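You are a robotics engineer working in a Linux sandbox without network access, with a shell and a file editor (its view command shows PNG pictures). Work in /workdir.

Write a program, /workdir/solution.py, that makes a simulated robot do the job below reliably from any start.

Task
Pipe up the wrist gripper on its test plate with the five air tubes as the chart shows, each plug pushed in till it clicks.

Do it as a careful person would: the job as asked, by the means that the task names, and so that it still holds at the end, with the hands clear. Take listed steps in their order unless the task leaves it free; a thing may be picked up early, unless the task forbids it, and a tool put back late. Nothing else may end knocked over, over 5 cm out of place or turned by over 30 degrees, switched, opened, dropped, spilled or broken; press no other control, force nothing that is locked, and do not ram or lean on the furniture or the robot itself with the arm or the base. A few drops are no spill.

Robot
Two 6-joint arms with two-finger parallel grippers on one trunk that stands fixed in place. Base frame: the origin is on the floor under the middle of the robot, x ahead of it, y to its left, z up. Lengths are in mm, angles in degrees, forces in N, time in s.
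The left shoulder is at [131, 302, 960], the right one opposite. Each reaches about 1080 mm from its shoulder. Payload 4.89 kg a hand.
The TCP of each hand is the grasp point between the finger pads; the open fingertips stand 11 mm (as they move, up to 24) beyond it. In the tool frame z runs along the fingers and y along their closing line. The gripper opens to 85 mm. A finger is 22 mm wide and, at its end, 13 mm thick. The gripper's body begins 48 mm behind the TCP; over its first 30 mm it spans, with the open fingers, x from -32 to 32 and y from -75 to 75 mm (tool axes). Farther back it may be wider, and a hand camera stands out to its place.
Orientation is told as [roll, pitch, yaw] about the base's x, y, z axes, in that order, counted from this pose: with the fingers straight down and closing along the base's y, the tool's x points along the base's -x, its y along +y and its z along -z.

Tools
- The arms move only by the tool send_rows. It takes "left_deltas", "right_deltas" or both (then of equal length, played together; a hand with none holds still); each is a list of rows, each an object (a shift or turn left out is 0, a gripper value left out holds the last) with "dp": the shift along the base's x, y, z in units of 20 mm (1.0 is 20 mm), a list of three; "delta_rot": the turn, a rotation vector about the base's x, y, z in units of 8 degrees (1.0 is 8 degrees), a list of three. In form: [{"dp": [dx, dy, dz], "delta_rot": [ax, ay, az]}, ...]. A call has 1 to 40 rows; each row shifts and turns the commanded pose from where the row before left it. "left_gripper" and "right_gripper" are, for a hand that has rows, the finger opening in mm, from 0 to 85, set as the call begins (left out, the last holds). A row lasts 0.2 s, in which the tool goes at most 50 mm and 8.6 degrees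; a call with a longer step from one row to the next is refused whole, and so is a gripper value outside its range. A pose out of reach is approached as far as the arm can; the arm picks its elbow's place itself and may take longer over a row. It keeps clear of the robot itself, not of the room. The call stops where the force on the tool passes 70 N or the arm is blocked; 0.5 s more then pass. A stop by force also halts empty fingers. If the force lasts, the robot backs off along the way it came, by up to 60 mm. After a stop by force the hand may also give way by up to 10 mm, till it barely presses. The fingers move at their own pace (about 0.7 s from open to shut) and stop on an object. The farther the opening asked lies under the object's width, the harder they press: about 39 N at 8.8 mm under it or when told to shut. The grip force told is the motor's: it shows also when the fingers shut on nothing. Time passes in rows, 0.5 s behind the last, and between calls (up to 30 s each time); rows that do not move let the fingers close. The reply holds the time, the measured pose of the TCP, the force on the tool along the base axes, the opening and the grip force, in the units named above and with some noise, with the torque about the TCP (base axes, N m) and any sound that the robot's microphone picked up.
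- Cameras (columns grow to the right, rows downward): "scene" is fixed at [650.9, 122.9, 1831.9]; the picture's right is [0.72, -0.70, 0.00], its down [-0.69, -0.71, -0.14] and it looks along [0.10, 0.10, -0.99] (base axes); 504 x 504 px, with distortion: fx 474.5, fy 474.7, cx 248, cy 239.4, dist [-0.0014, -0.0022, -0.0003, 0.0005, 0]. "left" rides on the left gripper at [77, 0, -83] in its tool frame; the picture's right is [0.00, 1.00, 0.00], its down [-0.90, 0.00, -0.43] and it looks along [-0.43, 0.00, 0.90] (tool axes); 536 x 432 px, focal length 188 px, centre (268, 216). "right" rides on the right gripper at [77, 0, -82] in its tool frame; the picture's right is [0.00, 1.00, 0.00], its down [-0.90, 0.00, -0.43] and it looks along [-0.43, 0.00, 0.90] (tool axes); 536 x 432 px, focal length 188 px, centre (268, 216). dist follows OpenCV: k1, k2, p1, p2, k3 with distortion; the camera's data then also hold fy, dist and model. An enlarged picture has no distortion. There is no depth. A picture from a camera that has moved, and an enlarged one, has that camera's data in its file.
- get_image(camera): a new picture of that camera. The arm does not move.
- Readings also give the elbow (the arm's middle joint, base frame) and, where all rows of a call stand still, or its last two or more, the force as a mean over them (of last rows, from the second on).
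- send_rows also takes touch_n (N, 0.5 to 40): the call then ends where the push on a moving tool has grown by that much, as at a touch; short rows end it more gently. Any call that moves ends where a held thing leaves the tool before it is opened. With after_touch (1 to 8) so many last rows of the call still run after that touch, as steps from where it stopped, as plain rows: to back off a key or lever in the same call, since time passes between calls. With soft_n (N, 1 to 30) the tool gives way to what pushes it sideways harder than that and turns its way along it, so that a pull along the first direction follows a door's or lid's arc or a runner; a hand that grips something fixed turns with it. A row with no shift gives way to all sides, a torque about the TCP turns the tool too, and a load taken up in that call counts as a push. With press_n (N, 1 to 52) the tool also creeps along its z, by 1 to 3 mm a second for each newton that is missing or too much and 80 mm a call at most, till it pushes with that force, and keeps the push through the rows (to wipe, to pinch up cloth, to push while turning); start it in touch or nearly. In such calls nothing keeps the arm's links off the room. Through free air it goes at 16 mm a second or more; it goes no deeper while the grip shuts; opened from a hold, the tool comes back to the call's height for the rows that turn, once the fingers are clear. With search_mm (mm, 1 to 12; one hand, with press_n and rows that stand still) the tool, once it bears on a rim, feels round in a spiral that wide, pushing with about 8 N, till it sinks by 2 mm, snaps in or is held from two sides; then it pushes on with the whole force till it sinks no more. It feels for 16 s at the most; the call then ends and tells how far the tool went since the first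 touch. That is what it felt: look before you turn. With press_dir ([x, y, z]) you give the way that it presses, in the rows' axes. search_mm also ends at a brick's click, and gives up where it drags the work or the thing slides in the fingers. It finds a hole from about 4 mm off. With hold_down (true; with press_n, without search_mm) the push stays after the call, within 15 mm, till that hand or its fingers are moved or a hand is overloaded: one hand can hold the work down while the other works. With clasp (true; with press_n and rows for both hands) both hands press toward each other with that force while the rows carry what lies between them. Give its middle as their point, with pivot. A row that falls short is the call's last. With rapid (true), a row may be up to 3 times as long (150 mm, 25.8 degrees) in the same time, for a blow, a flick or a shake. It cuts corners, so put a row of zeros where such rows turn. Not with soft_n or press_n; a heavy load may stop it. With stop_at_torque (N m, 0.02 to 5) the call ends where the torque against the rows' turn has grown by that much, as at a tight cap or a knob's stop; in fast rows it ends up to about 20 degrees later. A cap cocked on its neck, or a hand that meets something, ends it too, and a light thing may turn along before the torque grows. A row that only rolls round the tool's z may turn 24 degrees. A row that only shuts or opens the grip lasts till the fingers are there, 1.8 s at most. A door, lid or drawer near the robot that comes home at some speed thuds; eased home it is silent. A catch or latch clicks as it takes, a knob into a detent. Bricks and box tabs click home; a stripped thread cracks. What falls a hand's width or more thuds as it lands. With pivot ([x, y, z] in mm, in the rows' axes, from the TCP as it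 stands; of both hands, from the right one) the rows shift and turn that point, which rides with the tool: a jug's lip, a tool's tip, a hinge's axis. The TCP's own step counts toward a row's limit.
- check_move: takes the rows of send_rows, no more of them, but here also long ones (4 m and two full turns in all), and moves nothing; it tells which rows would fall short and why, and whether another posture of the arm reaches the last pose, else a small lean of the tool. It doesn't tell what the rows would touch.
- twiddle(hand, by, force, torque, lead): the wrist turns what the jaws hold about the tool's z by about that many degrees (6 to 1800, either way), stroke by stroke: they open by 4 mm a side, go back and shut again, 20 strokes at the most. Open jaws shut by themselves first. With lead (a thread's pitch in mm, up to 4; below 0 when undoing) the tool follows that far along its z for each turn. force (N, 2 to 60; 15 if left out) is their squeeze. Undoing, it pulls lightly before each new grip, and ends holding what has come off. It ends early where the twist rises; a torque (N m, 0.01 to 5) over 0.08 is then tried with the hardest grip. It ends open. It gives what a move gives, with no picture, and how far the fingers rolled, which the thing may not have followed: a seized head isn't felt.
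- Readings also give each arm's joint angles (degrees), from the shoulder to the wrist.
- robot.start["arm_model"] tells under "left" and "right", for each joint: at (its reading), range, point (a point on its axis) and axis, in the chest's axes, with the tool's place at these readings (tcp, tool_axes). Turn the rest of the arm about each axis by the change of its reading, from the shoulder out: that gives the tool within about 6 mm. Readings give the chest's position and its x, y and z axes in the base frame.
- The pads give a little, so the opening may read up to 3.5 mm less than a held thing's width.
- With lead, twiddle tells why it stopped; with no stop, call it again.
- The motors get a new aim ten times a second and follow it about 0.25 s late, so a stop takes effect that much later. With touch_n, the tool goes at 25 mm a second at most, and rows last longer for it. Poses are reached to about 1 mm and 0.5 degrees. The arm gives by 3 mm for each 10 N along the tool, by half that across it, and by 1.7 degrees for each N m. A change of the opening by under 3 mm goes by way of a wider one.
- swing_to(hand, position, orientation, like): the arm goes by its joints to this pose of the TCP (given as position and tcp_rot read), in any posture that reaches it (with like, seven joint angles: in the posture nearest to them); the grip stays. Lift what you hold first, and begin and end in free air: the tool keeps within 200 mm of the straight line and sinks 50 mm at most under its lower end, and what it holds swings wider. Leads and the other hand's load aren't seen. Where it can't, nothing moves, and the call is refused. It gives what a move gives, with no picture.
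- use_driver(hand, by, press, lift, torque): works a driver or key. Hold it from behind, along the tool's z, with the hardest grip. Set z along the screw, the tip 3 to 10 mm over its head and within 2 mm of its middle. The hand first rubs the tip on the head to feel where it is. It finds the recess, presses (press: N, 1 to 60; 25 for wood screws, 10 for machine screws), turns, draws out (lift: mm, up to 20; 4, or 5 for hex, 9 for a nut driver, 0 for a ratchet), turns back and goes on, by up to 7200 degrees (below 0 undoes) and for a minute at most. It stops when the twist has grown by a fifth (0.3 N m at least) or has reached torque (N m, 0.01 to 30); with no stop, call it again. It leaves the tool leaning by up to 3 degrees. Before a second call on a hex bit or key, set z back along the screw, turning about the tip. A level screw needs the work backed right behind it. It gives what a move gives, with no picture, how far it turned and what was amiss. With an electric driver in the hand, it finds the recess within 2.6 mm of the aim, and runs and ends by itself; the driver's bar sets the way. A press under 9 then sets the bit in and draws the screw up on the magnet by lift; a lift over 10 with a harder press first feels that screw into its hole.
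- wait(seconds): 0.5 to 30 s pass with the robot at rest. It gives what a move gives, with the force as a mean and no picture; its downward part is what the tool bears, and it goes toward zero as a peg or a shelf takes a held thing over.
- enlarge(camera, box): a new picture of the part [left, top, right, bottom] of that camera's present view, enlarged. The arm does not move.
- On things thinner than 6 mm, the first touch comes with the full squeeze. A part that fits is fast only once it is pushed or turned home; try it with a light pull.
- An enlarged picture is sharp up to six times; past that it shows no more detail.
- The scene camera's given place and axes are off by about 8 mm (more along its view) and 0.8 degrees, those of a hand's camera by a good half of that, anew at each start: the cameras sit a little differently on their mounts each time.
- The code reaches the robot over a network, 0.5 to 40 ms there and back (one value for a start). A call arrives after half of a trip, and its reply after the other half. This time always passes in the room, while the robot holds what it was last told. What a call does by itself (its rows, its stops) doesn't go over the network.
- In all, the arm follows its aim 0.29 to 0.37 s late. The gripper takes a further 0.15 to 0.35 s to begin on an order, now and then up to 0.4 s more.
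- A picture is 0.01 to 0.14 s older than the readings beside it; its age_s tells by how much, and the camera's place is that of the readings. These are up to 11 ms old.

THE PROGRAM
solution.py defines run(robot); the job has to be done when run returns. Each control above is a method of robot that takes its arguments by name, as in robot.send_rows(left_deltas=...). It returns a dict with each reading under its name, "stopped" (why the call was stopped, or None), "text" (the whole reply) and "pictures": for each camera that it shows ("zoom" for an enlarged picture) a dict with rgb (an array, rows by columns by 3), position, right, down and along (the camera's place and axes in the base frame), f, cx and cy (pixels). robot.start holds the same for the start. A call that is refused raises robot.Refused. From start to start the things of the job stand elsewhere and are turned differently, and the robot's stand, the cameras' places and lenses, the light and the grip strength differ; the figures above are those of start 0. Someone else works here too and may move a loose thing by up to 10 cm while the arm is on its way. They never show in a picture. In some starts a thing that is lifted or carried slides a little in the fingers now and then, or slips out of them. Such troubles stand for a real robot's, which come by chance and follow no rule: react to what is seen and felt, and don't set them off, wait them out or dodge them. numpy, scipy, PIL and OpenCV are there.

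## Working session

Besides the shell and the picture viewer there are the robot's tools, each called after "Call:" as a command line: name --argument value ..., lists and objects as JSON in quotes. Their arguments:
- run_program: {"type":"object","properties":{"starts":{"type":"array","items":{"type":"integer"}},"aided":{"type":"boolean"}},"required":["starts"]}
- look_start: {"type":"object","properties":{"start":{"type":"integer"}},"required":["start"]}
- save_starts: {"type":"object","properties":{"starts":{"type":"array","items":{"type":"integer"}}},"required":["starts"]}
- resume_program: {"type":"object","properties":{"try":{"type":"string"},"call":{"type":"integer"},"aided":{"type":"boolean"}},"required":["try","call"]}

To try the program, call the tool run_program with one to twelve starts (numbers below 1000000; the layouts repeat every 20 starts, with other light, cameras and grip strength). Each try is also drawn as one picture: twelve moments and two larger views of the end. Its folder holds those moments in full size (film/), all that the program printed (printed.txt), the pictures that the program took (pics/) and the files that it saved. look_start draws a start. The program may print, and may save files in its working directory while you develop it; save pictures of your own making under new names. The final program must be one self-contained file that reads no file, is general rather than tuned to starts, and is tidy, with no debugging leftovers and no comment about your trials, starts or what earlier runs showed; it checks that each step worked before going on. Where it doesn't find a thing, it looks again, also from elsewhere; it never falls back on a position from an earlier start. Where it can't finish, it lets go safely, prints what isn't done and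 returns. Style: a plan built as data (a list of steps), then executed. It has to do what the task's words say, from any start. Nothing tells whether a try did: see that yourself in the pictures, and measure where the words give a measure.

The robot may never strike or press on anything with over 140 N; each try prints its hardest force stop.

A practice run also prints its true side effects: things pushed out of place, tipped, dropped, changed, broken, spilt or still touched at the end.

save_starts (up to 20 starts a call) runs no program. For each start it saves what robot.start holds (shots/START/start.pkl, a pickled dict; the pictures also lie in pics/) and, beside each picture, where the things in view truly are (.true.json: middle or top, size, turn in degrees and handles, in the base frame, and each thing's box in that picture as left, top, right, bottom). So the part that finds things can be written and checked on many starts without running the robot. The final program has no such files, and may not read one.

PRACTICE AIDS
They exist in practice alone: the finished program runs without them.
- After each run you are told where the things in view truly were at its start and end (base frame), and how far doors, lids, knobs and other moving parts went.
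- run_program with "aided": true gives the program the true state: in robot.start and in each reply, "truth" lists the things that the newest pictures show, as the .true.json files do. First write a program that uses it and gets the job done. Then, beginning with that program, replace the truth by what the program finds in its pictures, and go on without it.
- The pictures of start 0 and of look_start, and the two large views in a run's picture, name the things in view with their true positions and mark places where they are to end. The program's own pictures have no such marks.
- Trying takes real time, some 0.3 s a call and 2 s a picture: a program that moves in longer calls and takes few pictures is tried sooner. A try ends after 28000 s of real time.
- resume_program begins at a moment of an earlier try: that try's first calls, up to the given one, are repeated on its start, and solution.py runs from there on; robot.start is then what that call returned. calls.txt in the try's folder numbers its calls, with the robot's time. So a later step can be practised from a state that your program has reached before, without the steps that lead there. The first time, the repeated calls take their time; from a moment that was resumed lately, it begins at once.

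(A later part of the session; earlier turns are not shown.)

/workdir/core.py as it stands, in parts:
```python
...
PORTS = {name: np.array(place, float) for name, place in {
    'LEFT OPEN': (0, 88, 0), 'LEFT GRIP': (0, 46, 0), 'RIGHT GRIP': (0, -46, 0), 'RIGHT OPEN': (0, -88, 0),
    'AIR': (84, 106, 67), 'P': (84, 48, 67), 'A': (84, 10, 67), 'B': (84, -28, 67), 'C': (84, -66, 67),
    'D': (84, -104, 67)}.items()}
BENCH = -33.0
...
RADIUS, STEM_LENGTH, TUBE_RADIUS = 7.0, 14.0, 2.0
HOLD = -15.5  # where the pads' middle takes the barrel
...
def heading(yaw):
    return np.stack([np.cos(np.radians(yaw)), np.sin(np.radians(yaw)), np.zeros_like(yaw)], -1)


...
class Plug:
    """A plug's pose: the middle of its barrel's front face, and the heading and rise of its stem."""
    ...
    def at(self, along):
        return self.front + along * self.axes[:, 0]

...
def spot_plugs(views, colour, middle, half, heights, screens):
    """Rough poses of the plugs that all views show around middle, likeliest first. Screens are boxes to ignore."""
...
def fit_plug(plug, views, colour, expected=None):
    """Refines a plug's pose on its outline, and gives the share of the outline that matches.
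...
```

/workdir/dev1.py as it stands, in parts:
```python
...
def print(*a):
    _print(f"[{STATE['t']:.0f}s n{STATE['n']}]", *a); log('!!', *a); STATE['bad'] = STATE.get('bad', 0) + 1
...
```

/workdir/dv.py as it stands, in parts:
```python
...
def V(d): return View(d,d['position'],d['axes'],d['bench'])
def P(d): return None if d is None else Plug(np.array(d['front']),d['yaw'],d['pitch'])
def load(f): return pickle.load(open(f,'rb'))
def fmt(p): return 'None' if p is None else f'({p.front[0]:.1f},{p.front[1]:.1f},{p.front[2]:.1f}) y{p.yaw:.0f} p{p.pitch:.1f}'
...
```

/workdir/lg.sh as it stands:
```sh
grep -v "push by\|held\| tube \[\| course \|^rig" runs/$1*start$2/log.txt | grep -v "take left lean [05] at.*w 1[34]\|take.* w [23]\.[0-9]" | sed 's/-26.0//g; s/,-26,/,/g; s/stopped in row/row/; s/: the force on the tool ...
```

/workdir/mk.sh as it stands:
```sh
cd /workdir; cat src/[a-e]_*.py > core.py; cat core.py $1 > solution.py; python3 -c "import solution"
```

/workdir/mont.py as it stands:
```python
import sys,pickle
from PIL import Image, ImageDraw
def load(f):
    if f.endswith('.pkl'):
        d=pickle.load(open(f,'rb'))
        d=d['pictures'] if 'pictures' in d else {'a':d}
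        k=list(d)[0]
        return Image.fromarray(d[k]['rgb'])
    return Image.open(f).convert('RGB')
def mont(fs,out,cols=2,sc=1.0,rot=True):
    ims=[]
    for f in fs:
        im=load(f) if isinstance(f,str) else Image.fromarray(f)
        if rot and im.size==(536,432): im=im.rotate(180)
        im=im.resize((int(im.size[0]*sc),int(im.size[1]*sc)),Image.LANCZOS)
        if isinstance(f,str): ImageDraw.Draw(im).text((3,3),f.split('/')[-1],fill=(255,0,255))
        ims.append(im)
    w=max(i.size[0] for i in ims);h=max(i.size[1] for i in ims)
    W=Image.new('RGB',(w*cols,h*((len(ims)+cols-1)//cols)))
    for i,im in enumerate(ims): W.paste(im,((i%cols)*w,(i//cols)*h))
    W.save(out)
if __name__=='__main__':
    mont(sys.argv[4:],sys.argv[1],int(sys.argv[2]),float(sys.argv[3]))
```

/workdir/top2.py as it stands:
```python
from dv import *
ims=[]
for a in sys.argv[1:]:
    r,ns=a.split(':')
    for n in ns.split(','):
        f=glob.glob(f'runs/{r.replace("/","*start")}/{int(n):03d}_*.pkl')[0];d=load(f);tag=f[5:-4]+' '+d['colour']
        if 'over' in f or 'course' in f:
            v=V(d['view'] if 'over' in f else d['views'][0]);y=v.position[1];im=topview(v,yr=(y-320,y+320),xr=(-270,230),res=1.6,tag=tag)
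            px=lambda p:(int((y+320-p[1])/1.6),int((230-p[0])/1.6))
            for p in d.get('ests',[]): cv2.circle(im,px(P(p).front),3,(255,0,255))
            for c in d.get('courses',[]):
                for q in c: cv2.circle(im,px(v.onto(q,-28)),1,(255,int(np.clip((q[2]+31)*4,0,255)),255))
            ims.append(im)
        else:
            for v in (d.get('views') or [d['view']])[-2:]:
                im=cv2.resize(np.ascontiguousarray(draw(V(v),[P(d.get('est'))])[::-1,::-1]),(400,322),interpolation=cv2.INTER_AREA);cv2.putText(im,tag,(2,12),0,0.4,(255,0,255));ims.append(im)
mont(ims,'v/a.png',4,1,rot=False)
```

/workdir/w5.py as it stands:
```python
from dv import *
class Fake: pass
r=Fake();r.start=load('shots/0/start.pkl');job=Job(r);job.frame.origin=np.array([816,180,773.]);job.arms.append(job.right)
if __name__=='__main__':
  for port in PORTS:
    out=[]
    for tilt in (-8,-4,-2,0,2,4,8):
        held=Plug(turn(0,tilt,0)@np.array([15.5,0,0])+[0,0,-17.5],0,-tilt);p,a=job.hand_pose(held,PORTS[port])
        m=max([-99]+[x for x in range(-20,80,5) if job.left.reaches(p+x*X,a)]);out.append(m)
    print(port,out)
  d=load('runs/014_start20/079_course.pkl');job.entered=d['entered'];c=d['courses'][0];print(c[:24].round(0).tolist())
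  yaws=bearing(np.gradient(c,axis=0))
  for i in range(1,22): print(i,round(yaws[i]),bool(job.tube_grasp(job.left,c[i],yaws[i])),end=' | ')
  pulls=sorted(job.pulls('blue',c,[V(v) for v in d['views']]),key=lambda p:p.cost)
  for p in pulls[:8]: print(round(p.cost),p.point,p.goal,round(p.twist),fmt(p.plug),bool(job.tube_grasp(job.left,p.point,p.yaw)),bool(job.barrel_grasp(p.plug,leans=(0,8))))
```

```bash
cd /workdir; grep -n "t=69\|t=70\|t=71" runs/027_start68/calls.txt | head -3; sed -n '452,470p' runs/027_start68/calls.txt | cut -c1-260; python3 -c "
from dv import *
s=load('shots/0/start.pkl');m=s['arm_model']['left']
for k in m: print(k,m[k])"
```

```text
452 719.6 s send_rows
453 721.4 s send_rows
454 724.3 s send_rows
455 724.3 s enlarge
456 725.9 s send_rows
457 725.9 s enlarge
458 729.9 s send_rows
459 731.1 s send_rows
460 731.1 s enlarge
461 732.0 s send_rows
462 733.5 s send_rows
463 735.3 s send_rows
464 736.5 s send_rows
465 738.8 s send_rows
466 739.6 s send_rows
467 741.8 s send_rows
468 742.9 s send_rows
469 745.1 s send_rows
470 747.8 s send_rows
at [-31.1, 2.93, 0.0, 89.68, 92.62, 90.0, -31.1]
range [[-170.0, 170.0], [-95.0, 112.0], [0.0, 0.0], [2.0, 164.0], [-66.0, 273.0], [-170.0, 170.0], [-175.0, 175.0]]
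point [[60.0, 420.0, 0.0], [131.3, 301.8, 0.0], [131.3, 301.8, 0.0], [82.2, 425.2, 424.4], [417.5, 627.5, 406.6], [483.1, 518.8, 406.6], [568.8, 570.4, 306.6]]
axis [[0.0, 0.0, -1.0], [-0.5166, 0.8562, 0.0], [0.0, 0.0, 0.0], [-0.5166, 0.8562, 0.0], [0.5166, -0.8562, 0.0], [0.8562, 0.5166, 0.0], [-0.0001, 0.0, 1.0]]
slides [False, False, False, False, False, False, False]
tcp [568.8, 570.4, 164.5]
tool_axes [[-1.0, 0.0, -0.0001], [0.0, 1.0, 0.0], [0.0001, 0.0, -1.0]]
```

```bash
cd /workdir; for s in 68 88 53 55 56 58 59 41 60 51 64 52; do echo "== $s $(grep -c HOIST runs/027_start$s/log.txt) hoists, $(grep -c ' pull ' runs/027_start$s/log.txt) pulls"; sh lg.sh 027 $s 120 | sed -n '/blue AIR/,$p' | grep "over\|close" | head -4; done; python3 top2.py 027/68:11,39,42,46 027/88:39,42,45,52 027/68:54,62
```

```text
== 68 1 hoists, 10 pulls
 39 over (-36,402,y0,s1.17) (-48,372,y-15,s1.09) | true (-51,372,y-19) (-38,405,y3)
 40 close (-51.7,372.2,) y-18 p0.0 | true (-51.5,372.5,-25.9) y-19 p0.0 crowd 0.135
 42 over (-8,200,y120,s1.14) | true (-9,200,-22,y117)
 43 over (-5,206,y120,s1.12) | true (-9,200,-22,y117)
== 88 1 hoists, 6 pulls
 39 over (-33,422,y15,s1.14) (-45,379,y-15,s1.12) | true (-48,379,y-19) (-37,420,-25,y13)
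 40 close (-48.0,379.0,) y-19 p0.0 | true (-48.0,378.5,-26.1) y-19 p0.0 crowd 0.025
 42 over (-8,201,y120,s1.17) | true (-9,199,-22,y122)
 45 over (-29,203,y120,s1.15) | true (-34,202,-23,y134)
== 53 1 hoists, 7 pulls
 47 over (80,395,y0,s0.74) | true (107,400,y-18) (93,390,y-11)
 48 over | true (107,400,y-18) (93,390,y-11)
 49 close (106.9,399.9,) y-19 p0.0 | true (93.1,389.9,-25.6) y-11 p0.0 crowd 0.292
 50 over (84,389,y-15,s0.73) | true (107,400,y-18) (93,390,y-11)
== 55 1 hoists, 4 pulls
 38 over (-159,177,y-30,s1.05) (-157,205,y-60,s1.01) | true (-153,204,y-52) (-161,175,y-36)
 39 close (-161.2,175.2,) y-36 p0.0 | true (-161.3,175.4,-25.9) y-36 p0.0 crowd 0.084
 41 over (42,185,y30,s1.07) | true (46,183,y23)
 44 over (-73,181,y75,s1.09) | true (-71,182,y69)
== 56 0 hoists, 3 pulls
 38 over (106,247,y15,s1.16) (120,211,y15,s1.15) | true (104,246,y14) (117,211,y16)
 39 close (116.8,210.4,) y16 p0.0 | true (117.1,210.7,) y16 p0.0 crowd 0.000
 41 over (23,212,y60,s0.96) | true (28,214,y54)
 42 close (29.4,214.3,) y50 p0.0 | true (28.1,214.0,-25.7) y54 p-5.0 crowd 0.000
== 58 0 hoists, 4 pulls
 41 over (63,376,y15,s1.21) (66,300,y0,s1.18) | true (63,376,y15) (67,299,y-3)
 42 close (66.9,299.0,) y-3 p0.0 | true (67.0,298.9,-25.9) y-3 p0.0 crowd 0.008
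 44 over (4,235,y60,s1.07) | true (3,236,y65)
 45 close (2.6,235.9,) y65 p0.0 | true (2.7,236.3,-25.9) y65 p0.0 crowd 0.001
== 59 0 hoists, 1 pulls
 33 over (-26,305,y-45,s1.17) (3,349,y-30,s1.09) | true (3,347,y-37) (-27,306,y-45)
 34 close (-26.5,305.2,) y-45 p0.0 | true (-26.7,305.6,) y-45 p0.0 crowd 0.000
 36 over (-13,225,y75,s1.13) | true (-11,227,y73)
 37 close (-9.3,227.7,) y70 p0.0 | true (-10.9,226.9,-25.7) y73 p-5.0 crowd 0.000
== 41 0 hoists, 5 pulls
 52 over (187,213,y-15,s1.03) (196,257,y0,s1.02) | true (193,255,y-7) (184,217,y-8)
 53 close (183.4,217.1,) y-8 p0.0 | true (183.6,216.6,-26.1) y-8 p0.0 crowd 0.000
 55 over (44,207,y45,s1.09) | true (43,207,y46)
 56 close (43.7,206.8,-25.7) y41 p-5.2 | true (43.3,207.1,-25.9) y46 p-6.0 crowd 0.002
== 60 0 hoists, 6 pulls
 50 over (16,329,y0,s1.08) (12,367,y0,s1.07) | true (10,369,y6) (14,331,y6)
 51 close (13.6,331.1,) y6 p0.0 | true (13.7,331.3,-25.9) y6 p0.0 crowd 0.000
 53 over (19,222,y60,s1.13) | true (20,222,-25,y58)
 54 close (20.6,222.0,) y56 p0.0 | true (20.0,222.2,-25.4) y58 p-4.0 crowd 0.001
== 51 0 hoists, 13 pulls
 80 over (159,355,y15,s1.20) (169,319,y15,s1.19) | true (157,354,y14) (166,317,y14)
 81 close (165.4,317.5,) y14 p0.0 | true (165.7,316.9,-25.7) y14 p0.0 crowd 0.004
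 83 over (8,234,y75,s1.16) | true (8,232,y73)
 84 close (9.2,232.2,-26.2) y67 p-9.8 | true (8.3,232.3,-26.3) y73 p-11.0 crowd 0.002
== 64 0 hoists, 5 pulls
 41 over (201,270,y0,s1.06) (196,312,y15,s1.03) | true (192,309,y7) (197,272,y6)
 42 close (196.5,271.8,) y6 p0.0 | true (196.8,271.6,-25.9) y6 p0.0 crowd 0.000
 44 over (34,216,y45,s1.01) | true (31,214,y53)
 45 close (31.1,214.9,) y49 p0.0 | true (30.5,214.4,-25.7) y53 p-6.0 crowd 0.013
== 52 0 hoists, 3 pulls
 36 over (214,285,y-15,s1.09) (207,247,y-15,s1.08) | true (211,286,y-10) (205,249,y-10)
 37 close (205.0,248.7,) y-10 p0.0 | true (205.0,248.9,) y-10 p0.0 crowd 0.000
 39 over (4,227,y60,s1.07) | true (1,226,y67)
 40 close (2.3,226.3,) y64 p0.0 | true (1.3,225.8,-25.5) y67 p-4.0 crowd 0.006
```

View /workdir/v/a.png

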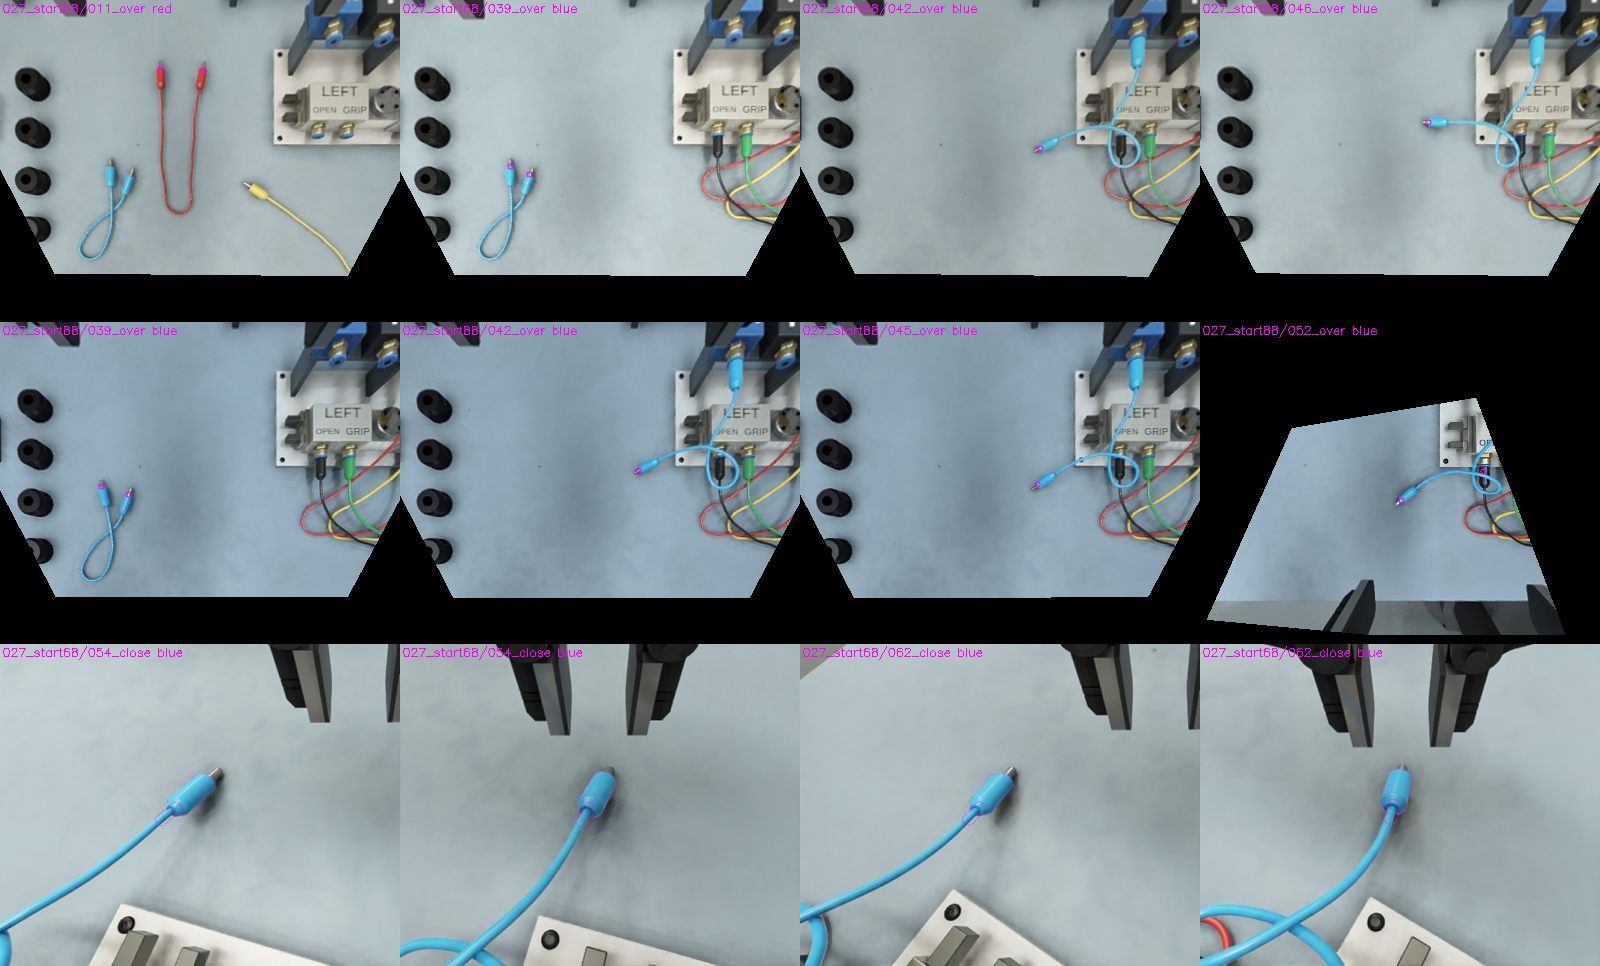

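```bash
cd /workdir; python3 - <<'E'
from dv import *
for run,c,port in (('027_start41','green','LEFT GRIP'),('027_start88','black','LEFT OPEN')):
    last=None
    for f in sorted(glob.glob(f'runs/{run}/0*_*.pkl')):
        d=load(f)
        for p in d['truth'][c]:
            if np.linalg.norm(p['front']-PORTS[port])<8:
                s=fmt(P(p))
                if s!=last: print(f[5:],d['colour'],s)
                last=s
E
grep -i "heard\|pop" runs/027_start*/log.txt | head; sh lg.sh 027 41 150 | sed -n '/green LEFT/,/blue AIR/p'; grep -h gaps runs/02[57]*/log.txt | grep -o "'[A-Z ]*': [0-9.-]*[0-9]" | awk -F': ' '$2>0.7{print}' | sort | uniq -c
```

```text
027_start41/043_over.pkl green (-2.9,46.0,-0.2) y-2 p-1.0
027_start88/036_over.pkl black (-0.0,88.2,-0.1) y0 p0.0
runs/027_start52/log.txt:       heard: thud
green LEFT GRIP t 412.6 call 253
 35 over (-51,-221,y-30,s1.12) (-32,-191,y-30,s1.11) | true (-32,-192,y-34) (-53,-221,y-32)
 covering ['black']
 pull 1293 black left cost 197 [-108.4 -212.4 -31. ] -> [-141.3 -322.7] twist 34 plug (2,-290,y18)
 39 over (-29,-194,y-30,s1.07) (-74,-257,y-30,s1.05) | true (-33,-193,y-34) (-76,-258,y-36)
 40 close (-32.4,-193.3,) y-34 p0.0 | true (-32.7,-193.3,-26.1) y-34 p0.0 crowd 0.000
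 SNAG
green C t 495.8 call 305
 43 over (-83,-254,y-60,s1.15) | true (-85,-251,y-62)
 44 close (-85.5,-251.1,) y-62 p0.0 | true (-85.4,-251.0,-26.1) y-62 p0.0 crowd 0.065
black LEFT OPEN t 536.8 call 332
 46 over (-9,-338,y-15,s1.05) (24,-242,y-15,s0.96) | true (23,-239,y-9) (-10,-338,y-18)
 47 close (22.6,-239.1,) y-10 p0.0 | true (22.7,-238.9,-26.1) y-9 p0.0 crowd 0.000
black D t 583.9 call 362
 49 over (-68,-206,y-60,s0.99) | true (-69,-204,y-58)
 50 close (-69.1,-203.3,) y-57 p0.0 | true (-69.0,-203.7,-26.1) y-58 p0.0 crowd 0.000
blue AIR t 624.1 call 389
      1 'A': 0.8
      2 'B': 0.8
      1 'B': 1.0
      1 'B': 1.2
      1 'C': 0.8
      1 'C': 0.9
      1 'LEFT GRIP': 2.4
      1 'LEFT OPEN': 0.9
      1 'LEFT OPEN': 1.3
```

```bash
cd /workdir; sed -n '/green LEFT/,/green C/p' runs/027_start41/log.txt | tail -9 | cut -c1-150; python3 top2.py 027/41:41,42,43,46,58 027/52:28,29; ls runs/027_start52/*2[89]_*; sed -n '/black D/,/blue AIR/p' runs/027_start52/log.txt | cut -c1-150
```

```text
   39 over (-29,-194,-26,y-30,s1.07) (-74,-257,-26,y-30,s1.05) | true (-33,-193,-26,y-34) (-76,-258,-26,y-36)
   40 close (-32.4,-193.3,-26.0) y-34 p0.0 | true (-32.7,-193.3,-26.1) y-34 p0.0 crowd 0.000
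      take left lean 0 at [ -45.3 -184.7   -8.5] err [ 1.1  0.  -0.4] w 14.0 slack 4.8
   41 held (14.6,-0.0,-17.1) y0 p0.1 | est (13.6,0.3,-16.5) y-0 p-1.8 0.91 | true (15.1,-0.2,-16.9) y0 p0.1 w 14.0
      SNAG
   42 held (14.2,0.0,-17.5) y0 p0.1 | est (13.9,0.3,-16.7) y-0 p-1.5 0.90 | true (14.9,-0.2,-17.0) y0 p0.1 w 14.0
      push by 7.9 to [-24.9  46.   17.5] F [-3.2 -2.   0.9] clicks 4
      push by 10.9 to [-14.   46.   17.8] F [-30.9   2.2   4.8] clicks 5
green C t 495.8 call 305
runs/027_start52/028_over.pkl
runs/027_start52/029_close.pkl
black D t 419.8 call 270
   28 over (-16,-228,-26,y-60,s0.94) | true (-19,-225,-26,y-67)
   29 close (-19.2,-225.2,-26.0) y-66 p0.0 | true (-19.1,-224.9,-26.0) y-67 p0.0 crowd 0.000
      take left lean 5 at [ -26.1 -209.5   -7.7] err [ 0.3 -0.4  0.3] w 14.0 slack 4.0
       heard: thud
!! The black tube to D: the plug slipped out of the fingers.
black D t 442.6 call 287
   30 over (22,-181,-26,y-45,s1.04) | true (18,-179,-26,y-48)
   31 course black 32 -23
      pull 821 black left cost 27 [ -72.1 -113.1  -29. ] -> [-135.3 -199.3] twist 29  plug (-7,-203,-26,y-19)
   32 tube [ -72.1 -113.1  -29. ] -13 (array([ -72.2, -113.6,  -29. ]), np.float64(-13.106423739307957))
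      take left lean 0 at [ -72.2 -113.6   -8.9] err [0.6 0.2 0.1] w 2.8 slack 3.5
   33 over (-156,-279,-26,y-90,s1.10) | true (-159,-277,-26,y-93)
   34 close (-158.7,-278.0,-26.0) y-93 p0.0 | true (-158.6,-277.4,-26.0) y-93 p0.0 crowd 0.000
      take left lean 5 at [-157.7 -261.    -7.7] err [-0.9 -0.1 -0.1] w 14.1 slack 4.0
   35 held (15.3,0.0,-19.5) y0 p-4.9 | est (14.6,-0.2,-18.9) y-0 p-5.9 0.89 | true (15.5,0.2,-19.4) y0 p-4.9 w 14.1
      push by 7.3 to [  57.4 -104.1   85. ] F [-3.7  1.3 -1.3] clicks 7
      push by 12.0 to [  69.4 -104.2   85.1] F [-22.7   4.8   1. ] clicks 8
blue AIR t 511.1 call 333
```

View /workdir/v/a.png

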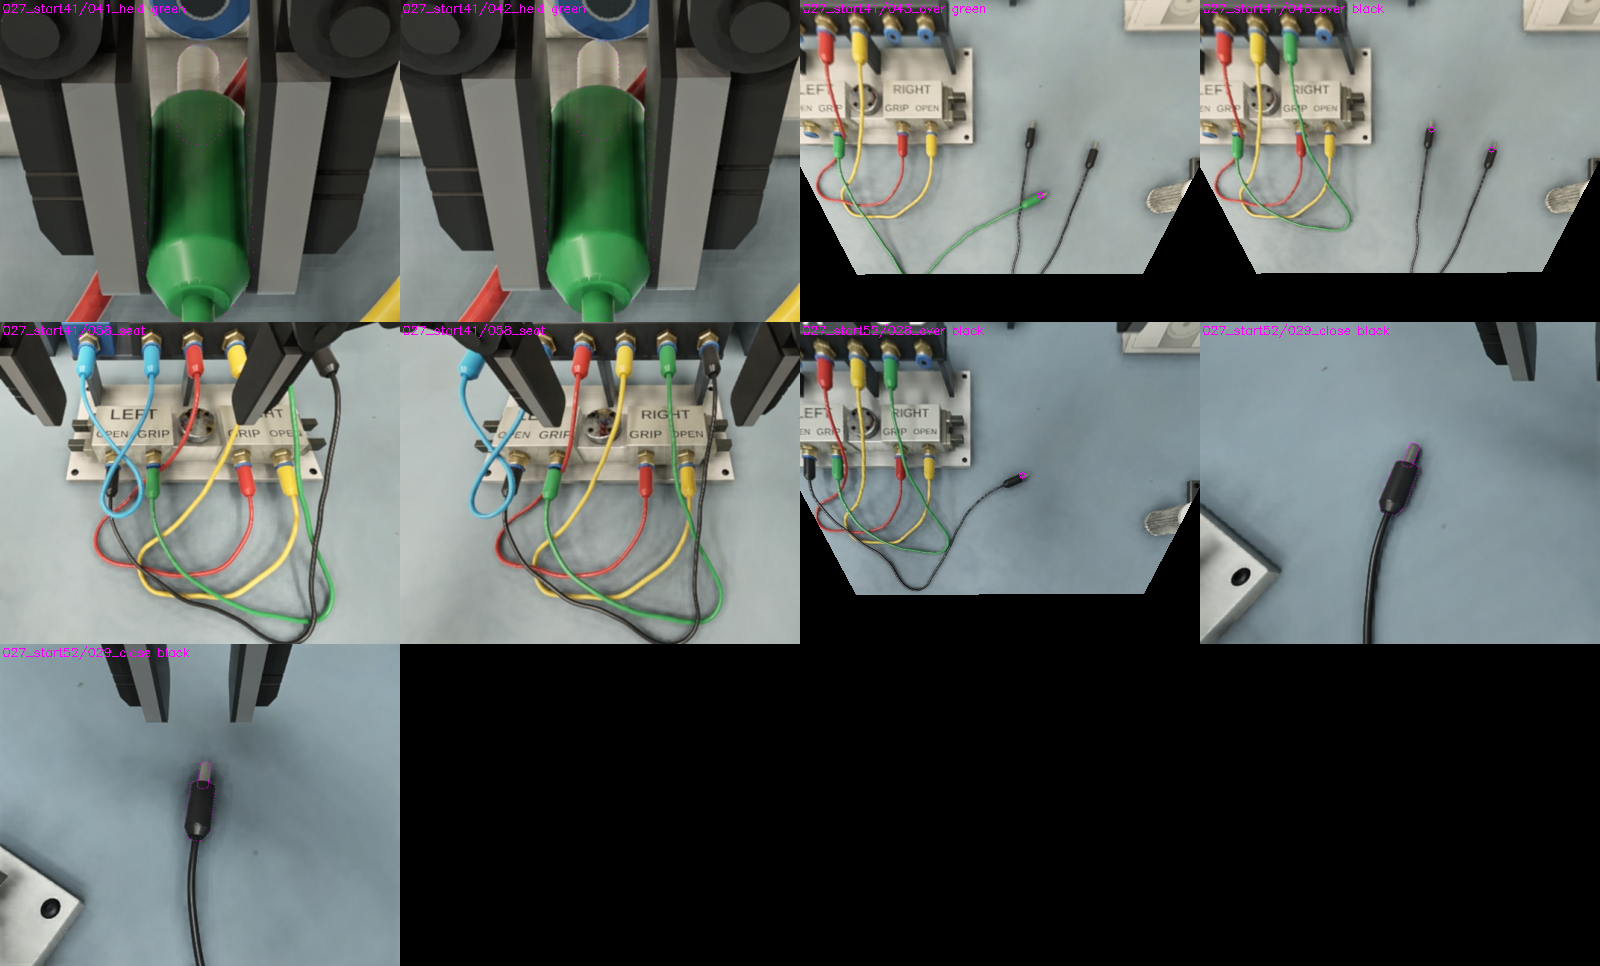

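```bash
cd /workdir; for f in runs/02[0-7]*/log.txt; do awk -v f=$f '/^[a-z]* [A-Z]/{p=$1" "$2" "$3} /SNAG/{print f,p}' $f; done; python3 - <<'E'
from dv import *
ims=[]
for f in sorted(glob.glob('runs/02[57]*/*_held.pkl')):
    d=load(f)
    port=min(PORTS,key=lambda k:np.linalg.norm(PORTS[k]-d['pose'][0]-[37,0,-17]))
    if port in('LEFT GRIP','LEFT OPEN'):
        v=V(d['view']);im=cv2.resize(v.rgb.astype(np.uint8)[::-1,::-1][:,130:410],None,fx=.42,fy=.42,interpolation=cv2.INTER_AREA);cv2.putText(im,f[6:8]+'/'+f[14:16],(1,10),0,.4,(255,255,255));ims.append((port,im))
mont([i for p,i in sorted(ims,key=lambda x:x[0])],'v/a.png',13,1,rot=False)
E
```

```text
runs/025_start27/log.txt black LEFT OPEN
runs/027_start41/log.txt green LEFT GRIP
```

View /workdir/v/a.png

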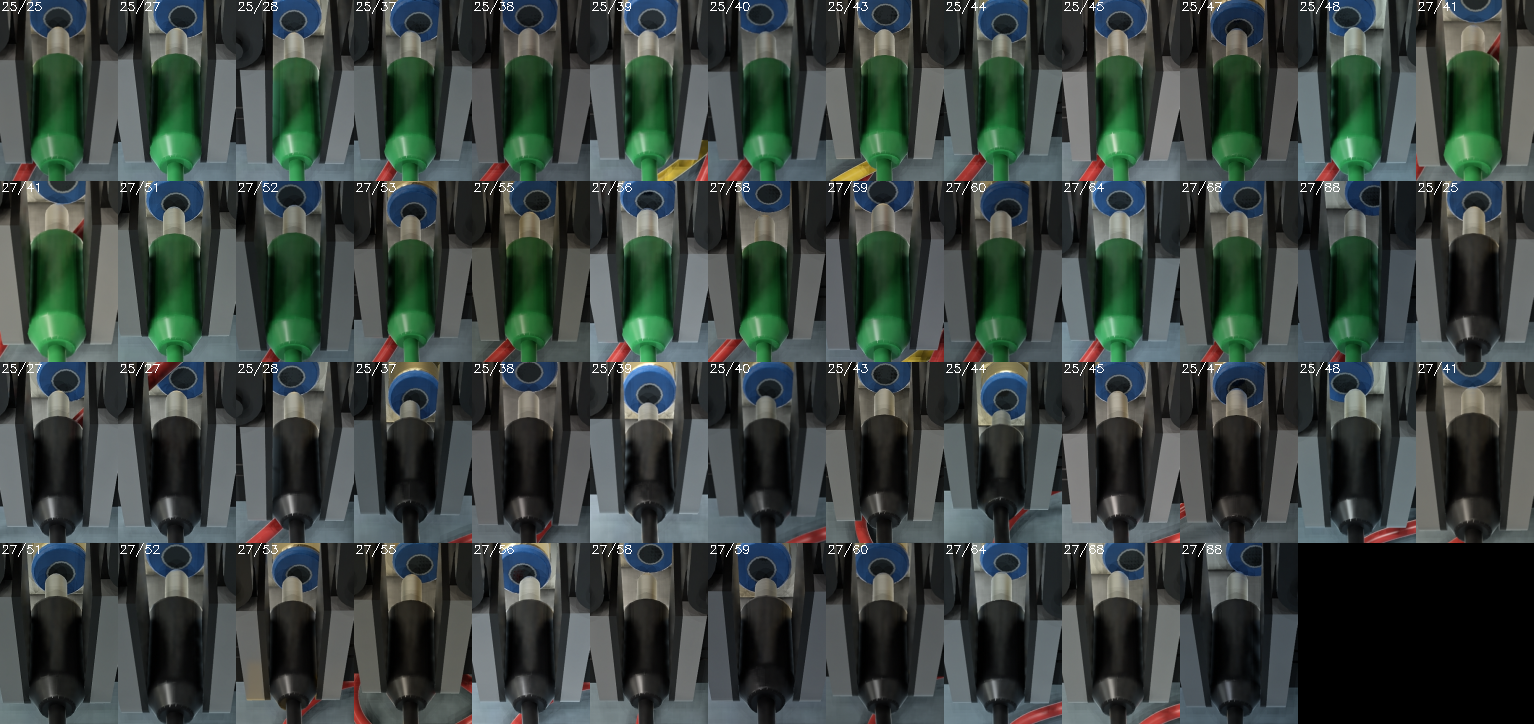

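```bash
cd /workdir; cat > t10.py <<'E'
from w5 import *
for f in ('027_start68/054','027_start68/062','027_start88/046','027_start88/051','027_start88/053','027_start51/084','027_start52/029'):
    d=load(f'runs/{f}_close.pkl');views=[V(v) for v in d['views']];plug=P(d['plug']);c=d['colour']
    gs=spot_plugs(views,c,plug.at(HOLD)[:2],(55,55),BENCH+RADIUS+np.arange(0,43,6),[])
    print(f,'spotted',fmt(plug),'true',fmt(P(d['true'])))
    for g in gs:
        for h in (g,Plug(g.at(-27),g.yaw+180),Plug(g.at(-13.5)+13.5*heading(plug.yaw),plug.yaw)):
            q,m=fit_plug(h,views,c);print('   ',fmt(h),round(float(g.score),2),'->',fmt(q),round(m,2))
E
sh mk.sh; python3 t10.py
```

```text
027_start68/054 spotted (8.5,223.8,-26.0) y105 p0.0 true (12.5,209.6,-23.8) y-72 p-29.0
    (6.5,200.8,-20.0) y-105 p0.0 0.94 -> (9.6,200.7,-10.3) y-95 p31.0 0.81
    (13.5,226.9,-20.0) y75 p0.0 0.94 -> (11.6,223.0,-23.8) y85 p-29.9 0.94
    (6.5,226.9,-20.0) y105 p0.0 0.94 -> (11.5,223.0,-23.8) y85 p-30.0 0.94
027_start68/062 spotted (-21.7,209.5,-26.0) y120 p0.0 true (-15.9,197.4,-24.1) y-57 p-31.0
    (-16.0,189.6,-20.0) y-75 p0.0 0.93 -> (-13.6,189.2,-10.5) y-68 p32.2 0.89
    (-23.0,215.7,-20.0) y105 p0.0 0.93 -> (-21.9,209.5,-24.2) y112 p-31.7 0.93
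    (-26.2,214.3,-20.0) y120 p0.0 0.93 -> (-21.9,209.5,-24.2) y112 p-31.7 0.93
027_start88/046 spotted (-29.2,202.8,-26.0) y120 p0.0 true (-33.6,201.7,-23.0) y134 p-38.0
    (-23.5,179.9,-14.0) y-75 p0.0 0.9 -> (-22.8,185.1,-6.9) y-61 p39.2 0.9
    (-30.5,206.0,-14.0) y105 p0.0 0.9 -> (-32.3,202.6,-23.1) y118 p-39.0 0.93
    (-33.8,204.6,-14.0) y120 p0.0 0.9 -> (-32.3,202.7,-23.1) y118 p-38.9 0.93
027_start88/051 spotted (-76.2,179.8,-26.0) y150 p0.0 true (-62.8,175.5,-24.1) y-22 p-30.0
    (-55.1,168.8,-20.0) y-30 p0.0 0.9 -> (-55.8,169.0,-11.5) y-33 p29.4 0.84
    (-78.5,182.3,-20.0) y150 p0.0 0.9 -> (-74.6,181.5,-24.2) y146 p-29.1 0.93
    (-78.5,182.3,-20.0) y150 p0.0 0.9 -> (-74.6,181.5,-24.2) y146 p-29.1 0.93
027_start88/053 spotted (-56.0,204.2,-26.0) y135 p0.0 true (-53.0,203.1,-26.6) y139 p-18.0
    (-49.8,205.4,-20.0) y120 p0.0 0.96 -> (-52.7,203.9,-26.0) y131 p-16.6 0.94
    (-36.3,182.1,-20.0) y300 p0.0 0.96 -> (-35.7,184.8,-18.1) y312 p17.5 0.81
    (-52.6,203.3,-20.0) y135 p0.0 0.96 -> (-52.7,203.8,-26.0) y131 p-16.8 0.93
027_start51/084 spotted (8.0,234.3,-26.0) y75 p0.0 true (8.3,232.3,-26.3) y73 p-11.0
    (9.5,237.4,-26.0) y75 p0.0 0.99 -> (9.2,232.2,-26.2) y67 p-9.8 0.96
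    (2.5,211.3,-26.0) y255 p0.0 0.99 -> (-1.3,208.0,-21.0) y246 p12.4 0.83
    (9.5,237.4,-26.0) y75 p0.0 0.99 -> (9.2,232.2,-26.2) y67 p-9.8 0.96
027_start52/029 spotted (-15.7,-228.1,-26.0) y-60 p0.0 true (-19.1,-224.9,-26.0) y-67 p0.0
    (-16.2,-227.3,-26.0) y-60 p0.0 0.97 -> (-19.1,-225.2,-27.3) y-66 p-4.1 0.76
    (-29.8,-204.0,-26.0) y120 p0.0 0.97 -> (-30.3,-199.4,-26.3) y113 p0.5 0.61
    (-16.2,-227.3,-26.0) y-60 p0.0 0.97 -> (-19.1,-225.2,-27.3) y-66 p-4.1 0.76
```

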